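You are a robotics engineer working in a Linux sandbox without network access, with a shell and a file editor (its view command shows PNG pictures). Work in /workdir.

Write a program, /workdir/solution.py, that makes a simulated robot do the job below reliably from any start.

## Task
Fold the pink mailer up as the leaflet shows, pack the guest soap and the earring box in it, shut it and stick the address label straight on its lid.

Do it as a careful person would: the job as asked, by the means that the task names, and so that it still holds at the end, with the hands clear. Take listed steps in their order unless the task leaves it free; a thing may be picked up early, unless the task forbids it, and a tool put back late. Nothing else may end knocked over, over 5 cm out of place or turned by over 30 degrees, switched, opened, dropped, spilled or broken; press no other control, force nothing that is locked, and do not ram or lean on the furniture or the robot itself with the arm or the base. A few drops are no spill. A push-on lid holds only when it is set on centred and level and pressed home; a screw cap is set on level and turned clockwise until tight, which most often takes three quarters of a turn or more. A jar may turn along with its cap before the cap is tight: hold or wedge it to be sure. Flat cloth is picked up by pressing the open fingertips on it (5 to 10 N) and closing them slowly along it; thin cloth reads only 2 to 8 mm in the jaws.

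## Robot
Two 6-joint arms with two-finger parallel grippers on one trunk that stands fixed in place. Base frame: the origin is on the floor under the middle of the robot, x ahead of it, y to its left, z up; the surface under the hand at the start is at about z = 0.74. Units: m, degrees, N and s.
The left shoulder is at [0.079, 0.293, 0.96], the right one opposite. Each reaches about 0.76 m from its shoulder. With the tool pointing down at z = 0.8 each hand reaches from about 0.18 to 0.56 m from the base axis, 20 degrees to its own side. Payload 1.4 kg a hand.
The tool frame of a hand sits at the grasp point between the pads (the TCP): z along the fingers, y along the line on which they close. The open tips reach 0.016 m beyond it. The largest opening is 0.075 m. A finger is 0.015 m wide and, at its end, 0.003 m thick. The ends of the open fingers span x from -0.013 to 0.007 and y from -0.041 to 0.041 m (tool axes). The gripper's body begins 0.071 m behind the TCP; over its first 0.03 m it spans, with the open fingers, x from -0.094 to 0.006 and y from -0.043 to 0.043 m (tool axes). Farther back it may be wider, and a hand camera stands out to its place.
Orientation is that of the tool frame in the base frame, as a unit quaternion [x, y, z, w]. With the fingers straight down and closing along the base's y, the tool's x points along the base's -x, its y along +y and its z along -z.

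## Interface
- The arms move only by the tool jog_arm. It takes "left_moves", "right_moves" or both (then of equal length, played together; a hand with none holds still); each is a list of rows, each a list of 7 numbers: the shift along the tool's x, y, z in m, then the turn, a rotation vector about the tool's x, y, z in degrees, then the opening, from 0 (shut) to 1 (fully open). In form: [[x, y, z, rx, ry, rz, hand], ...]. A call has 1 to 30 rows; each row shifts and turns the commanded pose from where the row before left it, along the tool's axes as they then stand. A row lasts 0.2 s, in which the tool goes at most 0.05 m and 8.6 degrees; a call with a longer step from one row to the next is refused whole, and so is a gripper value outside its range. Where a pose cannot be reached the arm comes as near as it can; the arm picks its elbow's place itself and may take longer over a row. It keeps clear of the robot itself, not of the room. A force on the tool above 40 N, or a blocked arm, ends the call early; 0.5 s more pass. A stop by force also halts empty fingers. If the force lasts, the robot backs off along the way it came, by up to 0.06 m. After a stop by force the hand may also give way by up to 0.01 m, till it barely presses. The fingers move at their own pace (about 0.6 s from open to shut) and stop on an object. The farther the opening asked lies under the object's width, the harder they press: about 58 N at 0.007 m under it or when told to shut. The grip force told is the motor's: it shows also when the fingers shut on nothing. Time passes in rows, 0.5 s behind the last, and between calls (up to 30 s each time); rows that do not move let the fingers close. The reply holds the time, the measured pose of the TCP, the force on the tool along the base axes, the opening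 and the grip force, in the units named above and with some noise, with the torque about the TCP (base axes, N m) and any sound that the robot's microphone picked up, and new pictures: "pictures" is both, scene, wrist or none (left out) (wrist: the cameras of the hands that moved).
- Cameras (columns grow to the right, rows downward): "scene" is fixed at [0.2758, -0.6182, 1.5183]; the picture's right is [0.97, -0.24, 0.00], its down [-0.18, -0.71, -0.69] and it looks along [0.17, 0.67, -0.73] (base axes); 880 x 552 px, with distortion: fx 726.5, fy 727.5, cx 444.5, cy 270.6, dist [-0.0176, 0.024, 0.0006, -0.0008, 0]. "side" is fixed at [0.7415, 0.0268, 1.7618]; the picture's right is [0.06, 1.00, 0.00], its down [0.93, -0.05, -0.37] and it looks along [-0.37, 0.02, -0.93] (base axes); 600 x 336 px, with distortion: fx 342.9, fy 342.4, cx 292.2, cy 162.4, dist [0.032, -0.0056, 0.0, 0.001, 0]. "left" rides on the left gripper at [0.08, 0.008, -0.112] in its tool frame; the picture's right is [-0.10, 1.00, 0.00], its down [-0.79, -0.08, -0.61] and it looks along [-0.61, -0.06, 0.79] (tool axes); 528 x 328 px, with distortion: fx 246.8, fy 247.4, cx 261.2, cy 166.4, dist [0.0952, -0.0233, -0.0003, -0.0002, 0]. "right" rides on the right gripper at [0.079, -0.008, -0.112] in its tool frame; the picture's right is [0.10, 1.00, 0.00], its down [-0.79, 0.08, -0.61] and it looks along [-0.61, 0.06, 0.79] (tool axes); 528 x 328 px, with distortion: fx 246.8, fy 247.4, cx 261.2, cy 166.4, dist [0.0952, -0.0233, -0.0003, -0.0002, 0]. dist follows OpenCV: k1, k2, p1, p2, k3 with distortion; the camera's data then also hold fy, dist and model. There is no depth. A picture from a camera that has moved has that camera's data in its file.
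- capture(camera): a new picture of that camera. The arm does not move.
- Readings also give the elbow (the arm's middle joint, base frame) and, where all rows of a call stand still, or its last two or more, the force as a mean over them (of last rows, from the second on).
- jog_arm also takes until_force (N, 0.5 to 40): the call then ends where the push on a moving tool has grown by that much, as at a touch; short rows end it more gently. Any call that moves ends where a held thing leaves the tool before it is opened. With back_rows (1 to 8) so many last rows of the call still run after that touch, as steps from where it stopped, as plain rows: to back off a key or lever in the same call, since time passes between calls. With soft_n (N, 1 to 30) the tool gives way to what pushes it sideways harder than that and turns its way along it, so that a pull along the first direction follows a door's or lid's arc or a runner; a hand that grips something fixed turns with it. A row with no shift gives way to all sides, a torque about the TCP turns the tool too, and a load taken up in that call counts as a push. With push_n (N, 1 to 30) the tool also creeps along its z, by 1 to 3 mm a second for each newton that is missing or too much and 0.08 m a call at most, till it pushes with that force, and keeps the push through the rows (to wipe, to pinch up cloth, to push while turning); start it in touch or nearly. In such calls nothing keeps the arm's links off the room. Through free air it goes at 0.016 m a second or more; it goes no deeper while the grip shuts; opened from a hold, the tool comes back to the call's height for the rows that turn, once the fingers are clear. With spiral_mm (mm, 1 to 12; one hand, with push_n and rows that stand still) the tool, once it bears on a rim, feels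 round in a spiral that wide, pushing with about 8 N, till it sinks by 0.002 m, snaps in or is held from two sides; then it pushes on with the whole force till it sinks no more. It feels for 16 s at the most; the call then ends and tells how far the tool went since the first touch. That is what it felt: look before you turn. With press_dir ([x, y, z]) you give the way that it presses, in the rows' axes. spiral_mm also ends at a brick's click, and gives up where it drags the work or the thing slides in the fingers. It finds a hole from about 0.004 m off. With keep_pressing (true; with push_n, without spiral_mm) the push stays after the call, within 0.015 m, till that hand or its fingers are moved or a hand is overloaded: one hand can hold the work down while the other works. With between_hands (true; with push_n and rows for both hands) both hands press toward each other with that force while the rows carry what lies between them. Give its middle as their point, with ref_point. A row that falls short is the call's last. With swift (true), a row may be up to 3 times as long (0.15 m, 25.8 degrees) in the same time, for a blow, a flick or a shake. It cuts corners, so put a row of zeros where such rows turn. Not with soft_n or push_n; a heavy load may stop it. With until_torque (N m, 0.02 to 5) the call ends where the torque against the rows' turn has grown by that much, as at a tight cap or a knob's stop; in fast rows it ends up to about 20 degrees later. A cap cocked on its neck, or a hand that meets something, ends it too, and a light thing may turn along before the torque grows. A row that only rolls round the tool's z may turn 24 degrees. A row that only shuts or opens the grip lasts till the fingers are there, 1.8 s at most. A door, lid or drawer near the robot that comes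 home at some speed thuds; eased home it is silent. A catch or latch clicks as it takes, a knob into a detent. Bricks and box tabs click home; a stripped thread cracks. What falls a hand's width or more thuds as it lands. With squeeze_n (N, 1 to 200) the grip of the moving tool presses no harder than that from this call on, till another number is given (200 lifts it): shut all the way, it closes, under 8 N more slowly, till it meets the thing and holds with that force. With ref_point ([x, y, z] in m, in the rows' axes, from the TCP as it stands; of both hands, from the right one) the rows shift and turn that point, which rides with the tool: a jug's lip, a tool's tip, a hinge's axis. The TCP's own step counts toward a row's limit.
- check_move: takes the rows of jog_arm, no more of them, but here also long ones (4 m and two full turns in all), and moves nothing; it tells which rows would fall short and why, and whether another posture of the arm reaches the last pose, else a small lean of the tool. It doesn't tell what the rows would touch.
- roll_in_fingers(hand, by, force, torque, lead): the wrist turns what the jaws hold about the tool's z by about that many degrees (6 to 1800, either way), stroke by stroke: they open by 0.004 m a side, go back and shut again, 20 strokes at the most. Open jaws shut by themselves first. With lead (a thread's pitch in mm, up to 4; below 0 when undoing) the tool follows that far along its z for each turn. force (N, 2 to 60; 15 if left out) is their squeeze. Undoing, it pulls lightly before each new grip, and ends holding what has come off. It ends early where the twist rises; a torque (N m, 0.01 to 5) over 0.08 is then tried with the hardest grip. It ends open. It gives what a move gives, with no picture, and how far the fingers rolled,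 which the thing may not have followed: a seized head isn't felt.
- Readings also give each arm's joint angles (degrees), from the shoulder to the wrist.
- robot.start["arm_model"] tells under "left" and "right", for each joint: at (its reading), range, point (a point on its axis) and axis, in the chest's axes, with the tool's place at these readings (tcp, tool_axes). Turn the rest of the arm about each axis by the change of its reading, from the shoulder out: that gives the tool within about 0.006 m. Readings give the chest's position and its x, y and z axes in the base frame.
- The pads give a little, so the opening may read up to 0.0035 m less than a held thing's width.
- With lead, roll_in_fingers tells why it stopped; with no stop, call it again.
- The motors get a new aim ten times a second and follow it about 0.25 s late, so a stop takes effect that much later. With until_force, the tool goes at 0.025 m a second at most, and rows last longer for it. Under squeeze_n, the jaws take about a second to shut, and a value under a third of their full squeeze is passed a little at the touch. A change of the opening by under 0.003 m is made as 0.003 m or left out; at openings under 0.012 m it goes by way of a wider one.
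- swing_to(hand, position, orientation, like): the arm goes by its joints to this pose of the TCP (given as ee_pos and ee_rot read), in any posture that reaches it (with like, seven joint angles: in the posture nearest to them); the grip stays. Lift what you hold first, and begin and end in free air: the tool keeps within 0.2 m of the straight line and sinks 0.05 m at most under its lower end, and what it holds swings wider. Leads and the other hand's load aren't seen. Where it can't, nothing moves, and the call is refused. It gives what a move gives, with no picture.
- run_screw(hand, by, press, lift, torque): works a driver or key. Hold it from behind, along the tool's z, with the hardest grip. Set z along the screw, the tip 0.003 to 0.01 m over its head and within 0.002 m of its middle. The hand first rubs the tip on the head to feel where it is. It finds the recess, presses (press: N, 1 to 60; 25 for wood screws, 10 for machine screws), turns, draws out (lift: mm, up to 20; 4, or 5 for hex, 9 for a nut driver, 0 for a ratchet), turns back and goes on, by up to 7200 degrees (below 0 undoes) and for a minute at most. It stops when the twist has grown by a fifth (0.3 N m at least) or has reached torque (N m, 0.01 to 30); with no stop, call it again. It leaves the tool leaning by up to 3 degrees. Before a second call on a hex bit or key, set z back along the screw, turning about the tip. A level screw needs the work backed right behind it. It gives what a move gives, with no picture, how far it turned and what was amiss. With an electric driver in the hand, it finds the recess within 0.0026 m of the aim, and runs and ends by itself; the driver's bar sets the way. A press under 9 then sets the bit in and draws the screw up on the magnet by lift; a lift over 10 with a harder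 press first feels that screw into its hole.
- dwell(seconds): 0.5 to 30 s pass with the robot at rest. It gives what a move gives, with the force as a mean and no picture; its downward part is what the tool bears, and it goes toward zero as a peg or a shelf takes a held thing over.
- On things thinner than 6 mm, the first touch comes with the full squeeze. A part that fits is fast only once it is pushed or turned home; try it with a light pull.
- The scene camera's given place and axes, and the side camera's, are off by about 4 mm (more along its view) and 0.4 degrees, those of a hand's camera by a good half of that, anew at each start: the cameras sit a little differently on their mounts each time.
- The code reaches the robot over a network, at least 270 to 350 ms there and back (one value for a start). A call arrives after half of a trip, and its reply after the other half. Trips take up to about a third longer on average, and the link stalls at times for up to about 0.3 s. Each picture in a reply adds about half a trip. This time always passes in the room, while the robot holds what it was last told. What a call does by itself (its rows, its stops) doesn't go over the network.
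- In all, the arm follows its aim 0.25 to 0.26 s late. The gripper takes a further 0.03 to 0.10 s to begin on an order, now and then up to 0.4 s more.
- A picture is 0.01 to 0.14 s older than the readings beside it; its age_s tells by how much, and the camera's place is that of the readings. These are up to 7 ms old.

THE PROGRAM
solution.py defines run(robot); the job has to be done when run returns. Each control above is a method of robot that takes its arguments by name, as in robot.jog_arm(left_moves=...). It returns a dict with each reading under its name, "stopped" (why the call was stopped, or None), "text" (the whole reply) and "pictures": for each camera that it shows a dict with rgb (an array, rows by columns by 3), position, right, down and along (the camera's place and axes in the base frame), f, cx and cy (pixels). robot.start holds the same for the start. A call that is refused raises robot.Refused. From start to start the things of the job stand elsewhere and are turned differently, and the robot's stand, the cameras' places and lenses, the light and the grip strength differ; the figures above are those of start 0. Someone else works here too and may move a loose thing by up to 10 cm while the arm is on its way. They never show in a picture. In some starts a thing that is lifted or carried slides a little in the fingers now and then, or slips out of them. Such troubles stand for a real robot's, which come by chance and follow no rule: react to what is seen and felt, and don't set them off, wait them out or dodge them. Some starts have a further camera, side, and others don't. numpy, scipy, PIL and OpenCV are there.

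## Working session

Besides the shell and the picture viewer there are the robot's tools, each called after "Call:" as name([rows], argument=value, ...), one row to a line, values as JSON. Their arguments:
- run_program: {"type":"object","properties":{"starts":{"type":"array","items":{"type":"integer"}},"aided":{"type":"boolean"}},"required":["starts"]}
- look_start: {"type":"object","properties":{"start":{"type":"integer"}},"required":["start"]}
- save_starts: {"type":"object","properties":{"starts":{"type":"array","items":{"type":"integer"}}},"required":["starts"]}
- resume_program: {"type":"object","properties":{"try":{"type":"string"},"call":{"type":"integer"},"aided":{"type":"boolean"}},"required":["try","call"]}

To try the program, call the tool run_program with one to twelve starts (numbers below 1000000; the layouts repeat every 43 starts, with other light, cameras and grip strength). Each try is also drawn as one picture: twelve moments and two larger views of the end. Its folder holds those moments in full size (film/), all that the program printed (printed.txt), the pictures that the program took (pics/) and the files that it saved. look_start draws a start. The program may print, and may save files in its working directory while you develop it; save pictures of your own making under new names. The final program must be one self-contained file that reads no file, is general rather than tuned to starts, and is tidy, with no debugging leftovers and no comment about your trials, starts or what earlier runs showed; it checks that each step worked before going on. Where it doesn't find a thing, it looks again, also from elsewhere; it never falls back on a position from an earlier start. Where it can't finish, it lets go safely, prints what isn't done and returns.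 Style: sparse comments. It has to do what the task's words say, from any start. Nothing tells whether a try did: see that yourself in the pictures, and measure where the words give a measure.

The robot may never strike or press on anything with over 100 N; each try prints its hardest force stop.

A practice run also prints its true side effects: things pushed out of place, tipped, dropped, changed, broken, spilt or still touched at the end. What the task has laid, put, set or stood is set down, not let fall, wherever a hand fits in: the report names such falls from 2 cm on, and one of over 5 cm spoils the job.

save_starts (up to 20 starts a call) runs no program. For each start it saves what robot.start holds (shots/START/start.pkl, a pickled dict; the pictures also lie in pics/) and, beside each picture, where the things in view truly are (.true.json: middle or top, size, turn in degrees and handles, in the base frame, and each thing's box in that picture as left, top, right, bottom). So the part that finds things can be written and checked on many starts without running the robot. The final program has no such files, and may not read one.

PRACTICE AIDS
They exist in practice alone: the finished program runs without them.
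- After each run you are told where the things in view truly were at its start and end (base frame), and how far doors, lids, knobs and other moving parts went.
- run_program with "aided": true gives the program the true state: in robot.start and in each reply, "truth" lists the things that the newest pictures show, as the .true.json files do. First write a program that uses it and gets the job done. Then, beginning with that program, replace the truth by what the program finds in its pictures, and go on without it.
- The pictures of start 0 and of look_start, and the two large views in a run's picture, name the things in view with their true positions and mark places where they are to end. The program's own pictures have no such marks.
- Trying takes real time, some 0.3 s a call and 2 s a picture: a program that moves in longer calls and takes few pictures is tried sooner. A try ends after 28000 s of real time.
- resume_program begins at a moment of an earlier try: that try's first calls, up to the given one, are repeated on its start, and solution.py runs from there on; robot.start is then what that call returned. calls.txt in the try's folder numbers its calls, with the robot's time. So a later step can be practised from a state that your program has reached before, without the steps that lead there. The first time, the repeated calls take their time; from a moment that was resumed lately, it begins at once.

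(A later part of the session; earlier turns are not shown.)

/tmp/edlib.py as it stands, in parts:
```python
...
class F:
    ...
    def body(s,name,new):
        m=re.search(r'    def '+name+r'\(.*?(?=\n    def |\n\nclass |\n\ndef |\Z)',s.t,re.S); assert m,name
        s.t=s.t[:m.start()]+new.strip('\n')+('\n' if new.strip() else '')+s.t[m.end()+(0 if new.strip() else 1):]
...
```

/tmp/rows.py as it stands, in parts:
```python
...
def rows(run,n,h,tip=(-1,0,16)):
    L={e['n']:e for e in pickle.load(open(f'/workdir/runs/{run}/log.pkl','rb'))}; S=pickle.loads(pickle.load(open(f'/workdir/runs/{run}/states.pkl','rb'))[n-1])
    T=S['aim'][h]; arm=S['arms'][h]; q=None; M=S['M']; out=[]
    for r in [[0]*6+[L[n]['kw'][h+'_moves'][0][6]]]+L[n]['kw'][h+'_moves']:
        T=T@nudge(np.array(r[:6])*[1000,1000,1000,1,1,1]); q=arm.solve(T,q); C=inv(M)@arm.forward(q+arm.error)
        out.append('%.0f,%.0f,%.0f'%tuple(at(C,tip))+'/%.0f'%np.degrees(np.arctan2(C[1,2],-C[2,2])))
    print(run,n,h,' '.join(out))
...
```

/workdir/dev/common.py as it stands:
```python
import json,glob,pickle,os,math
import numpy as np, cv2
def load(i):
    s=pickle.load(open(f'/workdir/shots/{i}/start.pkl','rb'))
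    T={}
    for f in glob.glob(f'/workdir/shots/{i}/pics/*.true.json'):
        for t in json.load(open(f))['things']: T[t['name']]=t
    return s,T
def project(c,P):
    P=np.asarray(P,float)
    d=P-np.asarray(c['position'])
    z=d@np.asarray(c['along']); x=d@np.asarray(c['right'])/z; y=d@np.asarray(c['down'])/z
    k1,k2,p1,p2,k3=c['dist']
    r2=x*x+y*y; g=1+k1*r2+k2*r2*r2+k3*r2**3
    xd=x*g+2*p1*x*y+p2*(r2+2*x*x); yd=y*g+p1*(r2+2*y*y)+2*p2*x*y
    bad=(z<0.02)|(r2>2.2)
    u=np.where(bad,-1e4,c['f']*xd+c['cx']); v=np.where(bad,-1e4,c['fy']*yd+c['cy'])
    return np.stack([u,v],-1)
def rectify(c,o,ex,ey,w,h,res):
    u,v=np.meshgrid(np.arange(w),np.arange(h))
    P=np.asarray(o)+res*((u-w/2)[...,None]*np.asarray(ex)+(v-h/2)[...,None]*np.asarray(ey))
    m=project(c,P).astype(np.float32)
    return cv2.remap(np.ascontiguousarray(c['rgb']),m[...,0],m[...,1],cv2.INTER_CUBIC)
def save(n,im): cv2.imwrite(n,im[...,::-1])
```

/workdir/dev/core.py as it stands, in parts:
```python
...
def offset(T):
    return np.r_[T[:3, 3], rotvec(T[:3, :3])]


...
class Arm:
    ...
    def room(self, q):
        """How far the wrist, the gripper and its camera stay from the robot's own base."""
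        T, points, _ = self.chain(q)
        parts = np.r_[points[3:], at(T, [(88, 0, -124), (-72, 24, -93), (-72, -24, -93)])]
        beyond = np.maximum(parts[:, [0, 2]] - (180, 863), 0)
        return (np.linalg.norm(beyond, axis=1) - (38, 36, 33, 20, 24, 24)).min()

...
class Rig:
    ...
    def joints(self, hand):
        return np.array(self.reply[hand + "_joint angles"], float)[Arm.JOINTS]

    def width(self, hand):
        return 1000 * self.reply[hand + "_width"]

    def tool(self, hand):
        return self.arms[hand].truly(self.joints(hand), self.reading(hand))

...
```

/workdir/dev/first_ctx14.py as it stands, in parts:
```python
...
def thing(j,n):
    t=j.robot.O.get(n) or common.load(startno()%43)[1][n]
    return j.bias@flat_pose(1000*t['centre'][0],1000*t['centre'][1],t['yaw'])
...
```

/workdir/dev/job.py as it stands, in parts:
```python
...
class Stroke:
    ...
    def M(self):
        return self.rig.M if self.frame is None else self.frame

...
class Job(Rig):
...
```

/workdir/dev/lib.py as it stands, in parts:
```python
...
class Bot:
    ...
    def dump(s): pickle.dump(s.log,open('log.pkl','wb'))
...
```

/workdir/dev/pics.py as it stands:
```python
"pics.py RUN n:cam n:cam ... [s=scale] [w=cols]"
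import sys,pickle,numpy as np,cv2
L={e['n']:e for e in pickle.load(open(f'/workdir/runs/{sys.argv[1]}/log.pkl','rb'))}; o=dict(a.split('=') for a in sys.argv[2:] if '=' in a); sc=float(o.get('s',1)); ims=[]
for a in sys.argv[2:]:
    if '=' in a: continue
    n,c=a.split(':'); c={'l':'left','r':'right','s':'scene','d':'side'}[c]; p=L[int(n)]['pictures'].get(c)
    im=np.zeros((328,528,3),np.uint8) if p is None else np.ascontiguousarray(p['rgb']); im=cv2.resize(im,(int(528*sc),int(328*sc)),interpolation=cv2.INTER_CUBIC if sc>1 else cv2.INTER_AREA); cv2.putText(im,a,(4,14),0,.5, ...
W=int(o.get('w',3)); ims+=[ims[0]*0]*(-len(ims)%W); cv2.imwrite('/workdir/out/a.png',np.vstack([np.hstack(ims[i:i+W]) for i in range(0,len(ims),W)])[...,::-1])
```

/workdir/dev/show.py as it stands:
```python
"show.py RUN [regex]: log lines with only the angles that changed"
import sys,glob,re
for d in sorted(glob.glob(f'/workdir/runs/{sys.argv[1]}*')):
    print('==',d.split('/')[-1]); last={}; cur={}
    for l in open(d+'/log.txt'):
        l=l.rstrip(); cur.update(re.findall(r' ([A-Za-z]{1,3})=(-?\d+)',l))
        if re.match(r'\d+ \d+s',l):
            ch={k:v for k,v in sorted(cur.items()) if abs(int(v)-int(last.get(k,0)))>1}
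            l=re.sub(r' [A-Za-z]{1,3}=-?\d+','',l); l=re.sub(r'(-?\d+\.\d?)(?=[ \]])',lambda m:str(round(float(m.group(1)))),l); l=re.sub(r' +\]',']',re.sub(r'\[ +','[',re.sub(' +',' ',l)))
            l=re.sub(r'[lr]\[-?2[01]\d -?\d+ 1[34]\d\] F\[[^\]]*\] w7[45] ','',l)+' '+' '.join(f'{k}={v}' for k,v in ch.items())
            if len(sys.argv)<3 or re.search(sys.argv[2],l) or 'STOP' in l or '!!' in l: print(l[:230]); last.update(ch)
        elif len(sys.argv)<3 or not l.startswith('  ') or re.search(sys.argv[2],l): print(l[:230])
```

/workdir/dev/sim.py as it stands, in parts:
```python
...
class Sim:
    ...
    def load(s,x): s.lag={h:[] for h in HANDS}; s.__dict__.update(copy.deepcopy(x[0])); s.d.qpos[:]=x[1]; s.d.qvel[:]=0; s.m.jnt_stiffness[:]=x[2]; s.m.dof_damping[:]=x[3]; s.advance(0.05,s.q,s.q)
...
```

View /workdir/out/a.png

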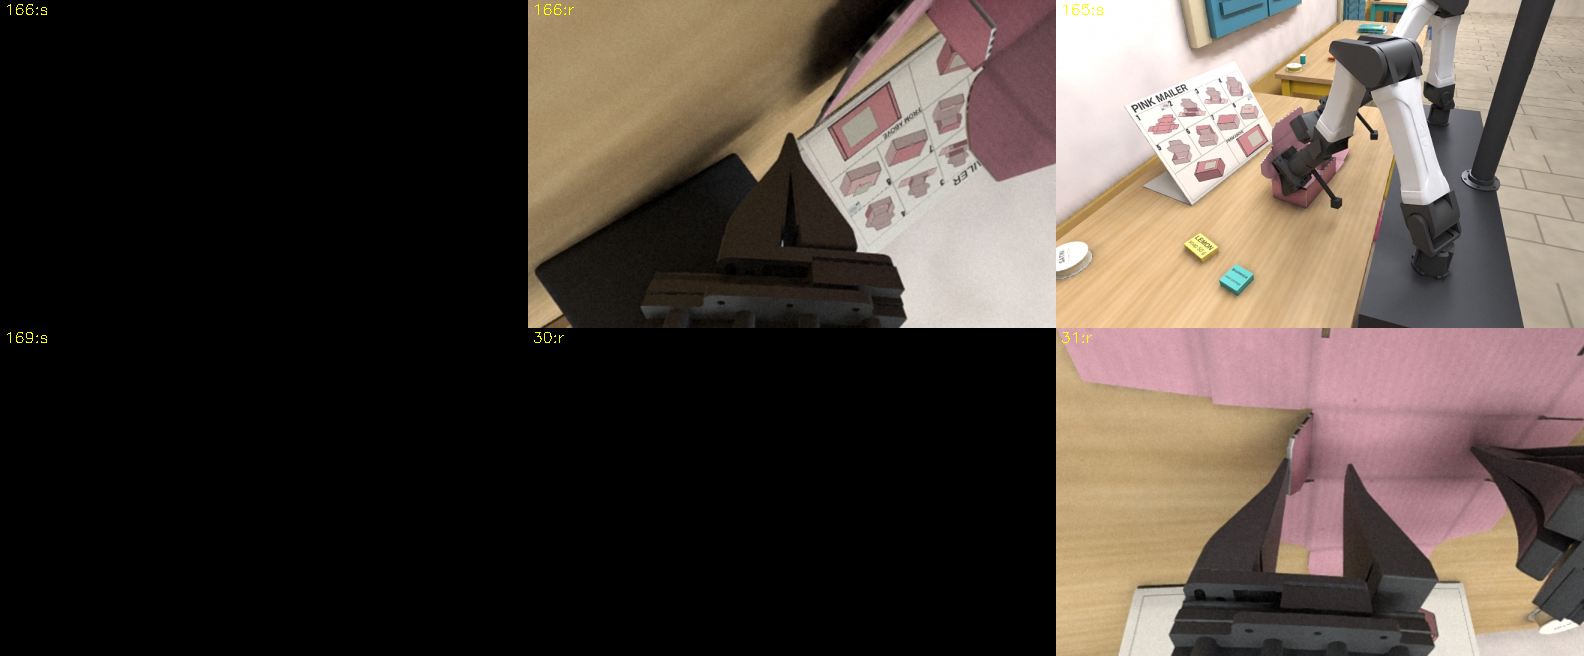

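```bash
cd /workdir && python3 dev/show.py 055_start87 | grep -v 'locate:15 M([-0-9,]*) *$' | grep -A40 -m1 'crease_side' | cut -c1-165 | grep -v 'clear:224\|settle' | head -34
cat > /tmp/zerr.py <<'E'
import sys,pickle,glob; sys.path.insert(0,'/workdir/dev')
from first import *
for d in sorted(glob.glob('/workdir/runs/05[45]_*')):
    L=pickle.load(open(d+'/log.pkl','rb')); S=pickle.load(open(d+'/states.pkl','rb')); out={h:[] for h in HANDS}; body=[]
    for e in L:
        if e['n'] not in S or 'kw' not in e: continue
        tag=e['tag'].split(':')[0]
        why=''.join(str(v) for k,v in e.items() if 'out of reach' in k)
        if tag in('slide','fold_back_ear','catch','fold_front_ear','fold_front') or 'body' in why:
            j=Job.__new__(Job); j.__dict__.update(pickle.loads(S[e['n']])); j.reply=e
            for h in HANDS:
                if 'body' in why and any(h in k and 'out of reach' in k for k in e): body.append((tag,h,j.joints(h).round(),round(j.arms[h].room(j.joints(h)))))
                if h+'_moves' not in e['kw'] or e[h+'_contact_force'][2]<5 or 'body' in why: continue
                T=inv(j.M)@j.tool(h); R=T[:3,:3]; g=j.width(h)
                z=min(at(T,vec(np.clip(-1-30*R[2,0],-5,4.5),s*g/2,16))[2] for s in(1,-1))
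                if tag=='catch': out[h].append(f"c{z:.1f}/{e[h+'_contact_force'][2]:.0f}")
                elif g<2 and z<12 and (not out[h] or last!=(tag,h)): out[h].append(f"{tag[0]+tag[-3]}{z-3:.1f}/{e[h+'_contact_force'][2]:.0f}"); last=(tag,h)
    print(d[-8:],*[h[0]+': '+' '.join(out[h][:7]) for h in HANDS],body[:2] or '')
E
python3 /tmp/zerr.py
```

```text
108 283s crease_side:362 r[29 83 12] F[0 1 24] w0 M(11,3,-3,t23) RW=2
109 283s locate:15 M(11,3,-3,t23) 
110 290s crease_side:371 l[-82 18 149] F[-2 0 -2] w75 M(11,3,-3,t22) LI=7 LT=8 LW=73 RW=4
111 292s crease_side:372 l[-173 23 157] F[0 -4 0] w75 M(11,3,-3,t23) LI=1 LT=1
113 296s locate:15 M(12,3,-3,t23) 
114 302s crease_side:362 l[-28 81 0] F[-2 -4 10] w0 M(11,3,-3,t23) 
115 302s locate:15 M(11,3,-3,t23) 
116 309s crease_side:371 r[81 20 154] F[3 -4 0] w75 M(11,4,-3,t24) RI=6 RT=7 RW=74
117 311s crease_side:372 r[173 24 156] F[0 0 -2] w75 M(11,3,-3,t23) RI=1 RT=1
119 315s locate:15 M(11,3,-3,t23) 
## creased [359.3  64.2] -91
120 320s take_back_ear:403 l[-90 84 32] F[-2 -4 1] w2 M(11,2,-4,t23) LBE=90
121 327s raise_back:447 l[-87 50 52] F[-2 -3 12] w2 M(11,-1,-4) B=46
122 329s raise_back:447 l[-88 49 52] F[-1 -3 9] w2 M(11,-0,-3) 
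125 334s take_back_ear:403 r[90 53 50] F[3 -3 2] w2 M(11,3,-3) 
126 337s raise_back:450 l[-87 37 99] F[0 1 -3] w36 M(11,3,-3) 
127 342s raise_back:452 r[90 25 39] F[0 3 8] w2 M(11,-0,-3) B=81
129 347s raise_back:456 r[88 19 37] F[0 -1 15] w2 M(6,-4,-3,t1) B=89 RFE=98
130 347s locate:15 M(6,-4,-3,t1) 
131 347s locate:15 M(6,-4,-3,t1) 
132 350s haul:415 r[146 74 35] F[-2 -1 4] w2 M(56,71,-16,t1) RBE=74 RFE=81 RW=18
133 350s locate:15 M(-1,21,-17,t1) 
134 350s locate:15 M(-1,21,-17,t1) 
135 354s haul:415 r[112 34 34] F[-1 2 1] w2 M(29,-4,5) RBE=70 RW=14
138 357s raise_back:459 r[104 24 31] F[-2 0 10] w2 M(14,0,-3,t1) 
139 357s locate:15 M(14,0,-3,t1) 
140 357s locate:15 M(14,0,-3,t1) 
141 362s trim_front:468 l[-37 -52 49] F[-1 -2 2] w0 M(13,4,-4,t1) F=91 RBE=68
142 365s trim_front:469 l[-75 -81 103] F[1 1 -1] w0 M(13,4,-4,t1) 
143 365s locate:15 M(13,4,-4,t1) 
144 365s locate:15 M(13,4,-4,t1) 
145 371s roll_side:480 l[-197 19 49] F[-1 0 3] w0 M(14,1,-3,t1) 
146 376s roll_side:484 l[-80 21 62] F[-3 -1 4] w70 M(14,1,-3,t1) LI=12 LT=58 LW=90 RW=12
147 379s roll_side:487 l[-74 28 34] F[-2 -2 3] w35 M(15,2,-4) LI=42 LT=99
_start43 l: si0.2/14 fe-2.9/24 c-0.2/9 fe-2.3/24 r: si0.0/15 c0.5/9 fe-2.2/23 fo0.7/14 fe-1.1/23 
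_start44 l: si-1.2/15 si-1.8/6 si-1.5/5 si-1.6/7 si-2.0/13 si-1.9/9 si-1.6/6 r: si1.0/27 si4.1/27 si4.4/24 si4.5/27 si1.3/29 si4.0/28 si4.5/26 
_start46 l: si0.3/9 si1.1/5 si0.9/6 si0.0/12 si0.9/9 si0.1/13 si1.0/9 r: si-0.7/10 si-0.3/8 si-0.5/9 si-0.8/11 si0.0/8 si-0.8/10 si-0.1/9 
_start47 l: si0.6/10 si-0.0/11 si-0.1/8 fe-1.5/20 c0.5/11 fe-1.7/22 r: si-0.3/9 si-0.8/6 si-0.8/7 c-0.9/6 fe-3.5/20 fo-0.8/12 fe-2.1/18 
_start51 l: si-1.4/10 si-0.3/7 si-0.4/7 si-0.3/8 si0.1/7 si-0.0/8 si-0.3/6 r: si-0.4/19 si-0.5/19 si-0.7/10 si-0.5/18 si-0.7/8 si-0.8/23 si-1.2/10 
_start56 l: si-0.2/12 si0.6/11 si1.1/10 fe-1.9/23 c0.2/9 fe-2.2/25 r: si-0.3/15 si0.3/7 si0.1/7 c0.8/11 fe-1.9/24 fo1.5/15 fe-2.0/25 
_start61 l: si0.5/17 si0.8/8 si0.8/10 fe-1.8/27 c2.1/14 fe-0.6/23 r: si-1.1/14 si-1.7/17 fe-3.5/20 fo-2.1/12 fe-2.5/20 
_start63 l: si-2.2/9 si-2.1/11 fe-4.3/18 c-2.6/7 fe-3.8/19 r: si1.1/12 si0.2/7 c1.8/10 fe-1.5/24 fo1.6/16 fe-1.6/24 
_start64 l: si0.5/12 si2.0/6 si1.9/6 si1.8/8 si0.6/12 si-0.3/14 si0.6/11 r: si-1.7/7 si-1.1/10 si-1.3/8 si-1.6/7 si-0.5/9 si-1.0/9 si-0.1/7 
_start68 l: si-0.0/16 si0.2/28 si0.6/21 si1.6/16 si2.1/15 fe-0.7/26 c0.8/10 r: si1.0/18 si-0.6/8 si-0.4/18 si-0.6/6 si-0.8/10 c0.1/10 fe-2.4/21 
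_start69 l: si0.8/9 si0.6/7 si0.5/12 si1.3/6 si-0.3/13 si0.5/10 si-0.1/10 r: si-1.6/8 si-1.9/9 si-2.1/7 si-1.7/10 si-2.2/8 si-1.8/8 si-2.0/9 
_start76 l: si0.2/10 si0.2/6 fe-2.3/22 c0.1/8 r: si0.2/12 si0.7/8 c0.9/12 fe-1.8/24 fo1.4/18 fe-2.3/26 
start101 l: si-0.3/8 si-0.4/12 fe-2.4/23 c-0.2/8 fe-1.4/17 r: si-1.6/7 si-1.2/10 c-1.0/8 fe-2.8/20 fo-1.2/12 fe-0.7/21 
start105 l: si-0.9/7 si0.0/8 si0.0/8 si-0.2/7 si-1.7/9 si-1.4/8 fe-3.4/22 r: si0.8/15 si-0.1/28 si-1.1/25 si0.1/7 si-0.8/20 c-0.1/11 fe-2.4/22 
start107 l: si0.9/12 si1.5/12 si-0.6/14 si2.3/6 fe-1.9/24 c1.3/12 fe-0.9/20 r: si-1.5/6 si1.1/10 si1.2/8 si-1.5/5 si-0.3/7 c-1.2/10 fe-3.1/21 
start112 l: si-2.0/8 r: si-1.8/5 si-1.1/13 [('clear', 'left', array([ 22., -43., 144.,  67.,  87., -26.]), 140)]
start116 l: fe-4.9/17 fe-2.8/19 r: si0.5/29 c3.1/19 fe-2.0/28 fo3.8/22 fe1.2/27 [('fold_front_ear', 'right', array([ 41., -17., 156.,  15.,  79., -43.]), 27), ('fold_front_ear', 'right', array([ 42., -17., 156.,  15.,  80., -42.]), 28)]
start119 l: si-0.3/5 si-1.0/7 fe-2.7/20 c0.0/10 fe-1.7/21 r: si-1.2/9 c-0.1/10 fe-2.6/24 fo0.8/16 fe-1.1/22 
start122 l: si0.7/19 si-4.3/31 si-2.3/25 si-2.1/24 si-2.3/27 si-2.0/24 si-2.2/24 r: si-1.1/7 si1.5/10 si1.6/10 si1.7/8 si1.4/10 si1.7/10 si1.5/10 
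_start87 l: si-1.6/7 si-2.1/7 si-1.9/9 fe-4.8/19 fe-3.1/16 r: si3.0/19 si1.5/18 si3.1/10 c5.5/19 fe-1.8/28 fo6.9/22 fe1.4/27 
_start89 l: si-0.0/16 si0.4/10 si0.4/9 si0.2/15 fe-1.5/21 c0.9/10 fe-0.7/18 r: si-0.8/6 si-0.4/9 si-0.8/7 si-0.3/6 c-0.3/9 fe-3.5/19 fo-1.4/14 
_start93 l:  r:  [('slide', 'right', array([ 50.,   8., 151.,  -1.,  86., -41.]), 2), ('slide', 'right', array([ 50.,   8., 151.,   0.,  86., -42.]), 1)]
_start94 l: si-1.7/7 si-1.1/11 si-1.9/10 si-1.1/12 si-2.1/12 si-1.7/9 si-1.6/11 r: si-0.4/11 si-1.3/6 si-1.4/14 si-2.7/30 si-1.9/30 si-2.4/30 si-2.7/29 
_start96 l: si-0.4/15 si-1.0/7 fe-2.7/23 c-0.0/10 fe-1.6/17 r: si-1.2/9 si-1.2/8 c-1.3/7 fe-2.5/19 fo-1.0/12 fe-1.0/20 
```

```bash
cd /workdir && cat > /tmp/cal.py <<'E'
import sys,pickle,glob; sys.path.insert(0,'/workdir/dev')
from first import *
for d in sorted(glob.glob('/workdir/runs/05[45]_*')):
    S=pickle.load(open(d+'/states.pkl','rb')); j=Job.__new__(Job); j.__dict__.update(pickle.loads(S[6])); c=j.calibration
    print(d[-8:],j.M[:3,3],''.join(s[0][0] for s in c.sights),np.round(c.misfit).astype(int),*[j.arms[h].error for h in HANDS],*[offset(j.arms[h].mount)[:3] for h in HANDS])
E
python3 /tmp/cal.py; python3 dev/pics.py 055_start87 1:l 2:l 3:l 4:l 1:r 2:r 3:r 4:r w=4 s=0.75
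```

```text
_start43 [387.7 -60.8 740.1] lrlrlrlr [ 2  4  5  3 13  5  1  2] [-0.  -0.1  0.1  0.1  1.   3.7] [-0.  -0.  -0.4 -0.2  0.7  0.5] [-1.2  0.5 -0.6] [-0.1 -1.  -1.6]
_start44 [285.3 -11.8 739.9] lrlrlrlr [ 4 11 12  4 12 21  6  2] [-2.8  1.1 -0.6  4.2 -0.1 -1.2] [ 2.3 -2.6  3.  -5.8  0.1  1.5] [-0.9 -3.2 -0.2] [ 1.   0.5 -2.2]
_start46 [495.1  94.7 739.7] lrlrlrlr [ 3  7  2  8 10 14  5  2] [ 0.5 -0.4  0.5  1.4 -0.1  2.7] [-0.9  0.7 -0.2  4.4 -0.   0.2] [ 1.3 -0.5 -2.5] [ 0.5 -1.1  3.7]
_start47 [471.9  60.7 739.9] lrlrlrlr [ 3  4  5 12  5 11  2  2] [ 0.  -0.7  0.7 -1.4  1.4  1.1] [ 0.1 -0.3  0.6 -1.8  0.3  0. ] [ 2.7 -1.1  1.3] [ 0.3 -1.9  0. ]
_start51 [327.6 -44.6 740.2] lrlrlrlr [ 5  4  8  5 27 17  0  5] [0.7 0.3 0.5 3.8 2.  0.1] [ 0.   0.7  0.1  4.   0.  -0.1] [-0.8 -1.4  0.7] [ 0.5 -0.5  2.3]
_start56 [365.1  60.1 740.3] lrlrlrlr [ 3  6  3 13  4 21  4  1] [-1.4 -0.2 -0.1 -1.8  0.4 -1.1] [ 2.4 -1.4  0.9 -6.8  2.5  0.8] [ 1.6 -1.3  2.1] [-0.9 -1.9  1.5]
_start61 [360.1 -25.7 740.5] lrlrlrlr [ 3  4  8  8 17  5  1  5] [ 2.1 -1.6  1.5 -3.7  0.5  1.9] [-1.1  0.5 -0.1  2.7  1.8 -1.8] [-0.2 -1.3  1.9] [-0.2 -1.6 -1.5]
_start63 [436.2  48.3 740.8] lrlrlrlr [ 4  3  6  2 14  8  5  2] [-0.6  0.8 -0.8  2.4 -0.1 -1.9] [ 0.3 -1.3  1.6 -2.6 -1.6 -1.9] [-1.  -3.   1.2] [-0.6  1.4 -0.2]
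_start64 [470.9 -21.5 739.4] lrlrlrlr [ 2  3  5 12 11  8  6  4] [ 1.1 -1.1  1.2 -3.4  0.2 -1.7] [-0.7  0.3  0.   0.4 -0.2 -2.1] [ 0.9 -1.6 -1.3] [ 1.5 -3.   1.5]
_start68 [290.3  96.3 740.4] lrlrlrlr [ 2  3  3  7  5 29  2  1] [-0.6 -0.5  0.5  0.8  0.2  0.3] [ 0.5 -0.9  1.3 -1.8 -0.2 -0.9] [ 1.4  0.9 -0.5] [ 0.3 -0.5 -1.4]
_start69 [456.7 -67.6 739.7] lrlrlrlr [ 5  2  5 13  8  9  3  2] [-0.6 -0.8  1.8  1.  -1.3  3.4] [-0.3  0.6  0.2  3.  -0.4 -3.7] [ 0.9 -1.2 -0.4] [ 0.9 -0.8  5.4]
_start76 [457.3 -19.2 739.6] lrlrlrlr [5 1 3 3 5 2 2 1] [-0.3 -0.4  0.6 -1.2 -0.4  0. ] [ 0.  -0.6  0.7 -1.3 -0.5 -3.9] [-0.9  0.3 -2.1] [ 0.4  0.9 -1.3]
start101 [428.8 -53.7 739.8] lrlrlrlr [10  5  9  0  7  4  1  9] [ 0.7 -0.7  1.7  1.6  0.2  3.1] [-0.1  0.5  0.1  4.6  2.  -2.5] [1.  0.4 1.8] [-1.9 -0.8 -3.3]
start105 [538.2  45.2 739.1] lrlrlrlr [ 4  2 10  5 12  6  1  3] [ 0.3 -0.1  0.7  0.2 -0.   1.7] [-0.9 -0.3  0.9  1.4 -0.7 -1.4] [ 0.4 -1.2  3.2] [ 2.7  0.6 -2.2]
start107 [470.9 -24.1 739.6] lrlrlrlr [3 2 4 6 6 7 3 4] [ 1.2 -0.9  0.8 -3.3  0.2 -2. ] [-1.2  0.1  0.1  0.4 -0.4 -2.8] [ 0.4 -1.1 -2.7] [ 1.5 -0.8  0.6]
start112 [456.5 -70.2 739.4] lrlrlrlr [ 8  2  4 12  9 13  3  4] [-0.3 -0.3  1.3  1.1 -1.4  3.3] [-0.6  0.3  0.6  2.8 -0.3 -3.7] [ 1.4 -0.4  2.6] [ 0.6 -0.9  2.7]
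start116 [ 271.8 -107.1  739.3] lrlrlrlr [5 4 5 2 9 4 4 1] [-2.   1.2 -0.4  4.2 -0.5 -2.1] [ 2.  -1.9  2.  -2.   0.5  0.5] [-1.5  0.1 -0.4] [1.3 2.5 2.4]
start119 [457.7 -16.8 739.7] lrlrlrlr [2 2 3 5 3 7 3 1] [-0.4 -0.5  0.8 -1.2 -0.4 -0. ] [ 0.3 -0.2  0.3 -1.2 -0.7 -3.9] [-1.4 -0.7  1.6] [ 2.5 -0.3 -0.6]
start122 [521.6 -55.  739. ] lrlrlrlr [ 5  2  6  3 16  5  1  2] [ 0.2 -0.4  1.2 -0.3 -0.4  0.8] [-0.6 -0.3  1.1  0.6 -0.4 -2. ] [-0.9  0.6  0. ] [-0.   2.3  1.7]
_start87 [286.2 -10.8 740. ] lrlrlrlr [ 4  9  8  6 15 38  6  5] [-2.9  1.  -0.5  3.9 -0.1 -0.9] [ 2.3 -2.4  2.8 -5.7  0.1  1.5] [-0.2  1.   1.7] [ 0.8  0.3 -3.2]
_start89 [495.3  98.2 739.7] lrlrlrlr [ 3  3  2 11  4 13  4  2] [ 0.1 -0.6  1.   1.  -0.1  2.5] [-0.6  1.  -0.8  4.5 -0.3  0.4] [-1.7 -3.  -1.6] [2.7 1.1 2.1]
_start93 [433.8  28.2 739.6] lrlrlrlr [ 3  8  1  4  8 12  1  5] [ 1.4 -0.8  0.9 -0.5  0.5 -1.5] [-0.4  0.2  0.1  2.6  0.9  0.4] [ 1.3 -0.8  1.3] [ 1.1 -1.8 -0.3]
_start94 [326.6 -46.2 740.8] lrlrlrlr [ 2  2 11  3 12  2  1  2] [ 0.7  0.4  0.3  3.9  2.1 -0.1] [-0.1  0.2  0.4  3.9 -0.  -0.6] [ 2.4 -0.6  4.9] [-1.5 -0.7  3.4]
_start96 [409.9 -60.1 740.1] lrlrlrlr [ 4  4  9  2 23  9  8  8] [-0.  -0.7  1.1 -2.3 -2.   0.9] [-2.   0.2  0.1  0.7 -1.4  1.9] [-0.6  0.8  3.3] [-0.1 -3.6 -1.8]
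```

View /workdir/out/a.png

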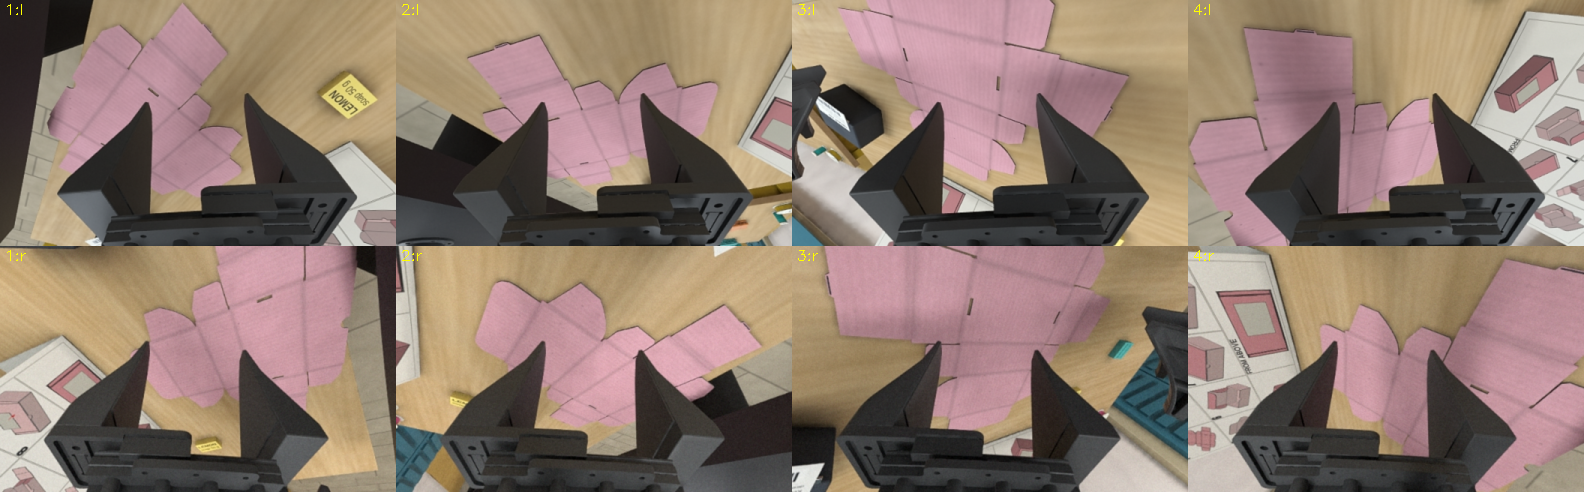

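```bash
cd /workdir
cat > dev/events.py <<'E'
"events(run): the locate moments of a logged try, with pictures, job state and truth"
import sys,pickle,glob; sys.path.insert(0,'/workdir/dev')
from harness import *
def events(run):
    d=f'/workdir/runs/{run}'; L=pickle.load(open(d+'/log.pkl','rb')); S=pickle.load(open(d+'/states.pkl','rb')); out=[]; i=0; last=None; T={}
    while i<len(L):
        e=L[i]
        for t in e.get('truth') or []: T[t['name']]=t
        if not e['tag'].startswith('locate'):
            if 'kw' in e and 'camera' not in e['kw']: last=e
            i+=1; continue
        pics=dict(last.get('pictures') or {}); n0=e['n']-1
        while i<len(L) and L[i]['tag'].startswith('locate'):
            pics.update(L[i]['pictures']); A=L[i]['A']
            for t in L[i].get('truth') or []: T[t['name']]=t
            i+=1
        st=pickle.loads(S[n0]); t=T['pink mailer']
        out.append(dict(n=last['n'],tag=last['tag'].split(':')[0],line=last['tag'],reply=dict(last,pictures=pics,kw=0,truth=0),state=S[n0],A=dict(A),T=dict(T)))
    return out
if __name__=='__main__':
    for d in sorted(glob.glob('/workdir/runs/'+sys.argv[1]+'*')):
        r=d.split('/')[-1]; E=events(r); pickle.dump(E,open(f'/tmp/ev_{r}.pkl','wb')); print(r,len(E),end='; ')
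E
python3 dev/events.py 05[45]; echo; du -sh /tmp/ev_055_start107.pkl; df -h /tmp | tail -1; python3 - <<'E'
import pickle
E=pickle.load(open('/tmp/ev_055_start96.pkl','rb'))
print(*[f"{i}:{e['n']}:{e['line']}" for i,e in enumerate(E)])
print(E[20]['T']['pink mailer'],E[20]['T']['pink mailer back wall'],E[20]['T']['pink mailer front wall'])
E
```

```text
054_start43 48; 054_start44 33; 054_start46 29; 054_start47 51; 054_start51 10; 054_start56 45; 054_start61 53; 054_start63 44; 054_start64 12; 054_start68 36; 054_start69 10; 054_start76 30; 055_start101 55; 055_start105 53; 055_start107 49; 055_start112 6; 055_start116 44; 055_start119 52; 055_start122 11; 055_start87 39; 055_start89 54; 055_start93 11; 055_start94 10; 055_start96 62; 
118M	/tmp/ev_055_start107.pkl
/dev/vda        252G   15G   68G  18% /
0:4:calibrate:182 1:8:clear:224 2:17:clear:224 3:22:clear:224 4:27:clear:224 5:29:fold_back_ear:288 6:35:clear:224 7:37:fold_back_ear:288 8:43:clear:224 9:46:haul:415 10:52:clear:224 11:54:fold_front:329 12:57:fold_front:337 13:61:chase:267 14:69:clear:224 15:71:fold_front_ear:382 16:76:clear:224 17:78:fold_front_ear:382 18:82:clear:224 19:85:haul:415 20:89:clear:224 21:91:crease_side:362 22:95:clear:224 23:97:crease_side:362 24:101:clear:224 25:105:raise_back:447 26:110:raise_back:452 27:112:haul:415 28:115:haul:415 29:118:raise_back:459 30:122:trim_front:469 31:128:roll_side:488 32:149:let_go:530 33:162:build_walls:552 34:165:haul:415 35:169:clear:224 36:176:pack:742 37:184:clear:224 38:186:clear:224 39:193:pack:742 40:201:clear:224 41:203:clear:224 42:205:hold_lid:571 43:216:clear:224 44:218:hold_lid:571 45:229:clear:224 46:231:hold_lid:571 47:240:clear:224 48:242:clear:224 49:244:hold_lid:571 50:253:leave:604 51:261:clear:224 52:263:clear:224 53:271:shut_lid:652 54:279:settle:599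 55:285:clear:224 56:289:clear:224 57:291:clear:224 58:296:clear:224 59:298:clear:224 60:317:clear:224 61:322:clear:224
{'name': 'pink mailer', 'centre': [0.401, 0.022, 0.762], 'size': [0.186, 0.103, 0.003], 'yaw': -90.0, 'tilt': 24, 'foot_top_z': [0.74, 0.784]} {'name': 'pink mailer back wall', 'centre': [0.479, 0.022, 0.742], 'moves': 'turns', 'axis': [0.0, -1.0, 0.0], 'pivot': [0.448, 0.022, 0.742], 'now': 23.2, 'shut_open': [90.0, 0.0]} {'name': 'pink mailer front wall', 'centre': [0.362, 0.022, 0.812], 'moves': 'turns', 'axis': [0.0, 1.0, 0.0], 'pivot': [0.354, 0.022, 0.783], 'now': 82.7, 'shut_open': [90.0, 0.0]}
```

```bash
cd /workdir && cat > /tmp/evs.py <<'E'
import sys,pickle,numpy as np,cv2
E=pickle.load(open(f'/tmp/ev_{sys.argv[1]}.pkl','rb')); rows=[]
for i in map(int,sys.argv[2:]):
    e=E[i]; r=[cv2.resize(np.ascontiguousarray(e['reply']['pictures'][c]['rgb']),(317,197),interpolation=cv2.INTER_AREA) for c in('left','right','scene')]
    cv2.putText(r[0],f"{i} {e['tag']}",(3,12),0,.45,(255,255,0),1); rows.append(np.hstack(r))
rows+=[rows[0]*0]*(len(rows)%2); cv2.imwrite('/workdir/out/a.png',np.vstack([np.hstack(rows[i:i+2]) for i in range(0,len(rows),2)])[...,::-1])
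E
python3 /tmp/evs.py 055_start96 8 11 13 18 25 29 30 31 32 35 47 60
```

```text
(no output)
```

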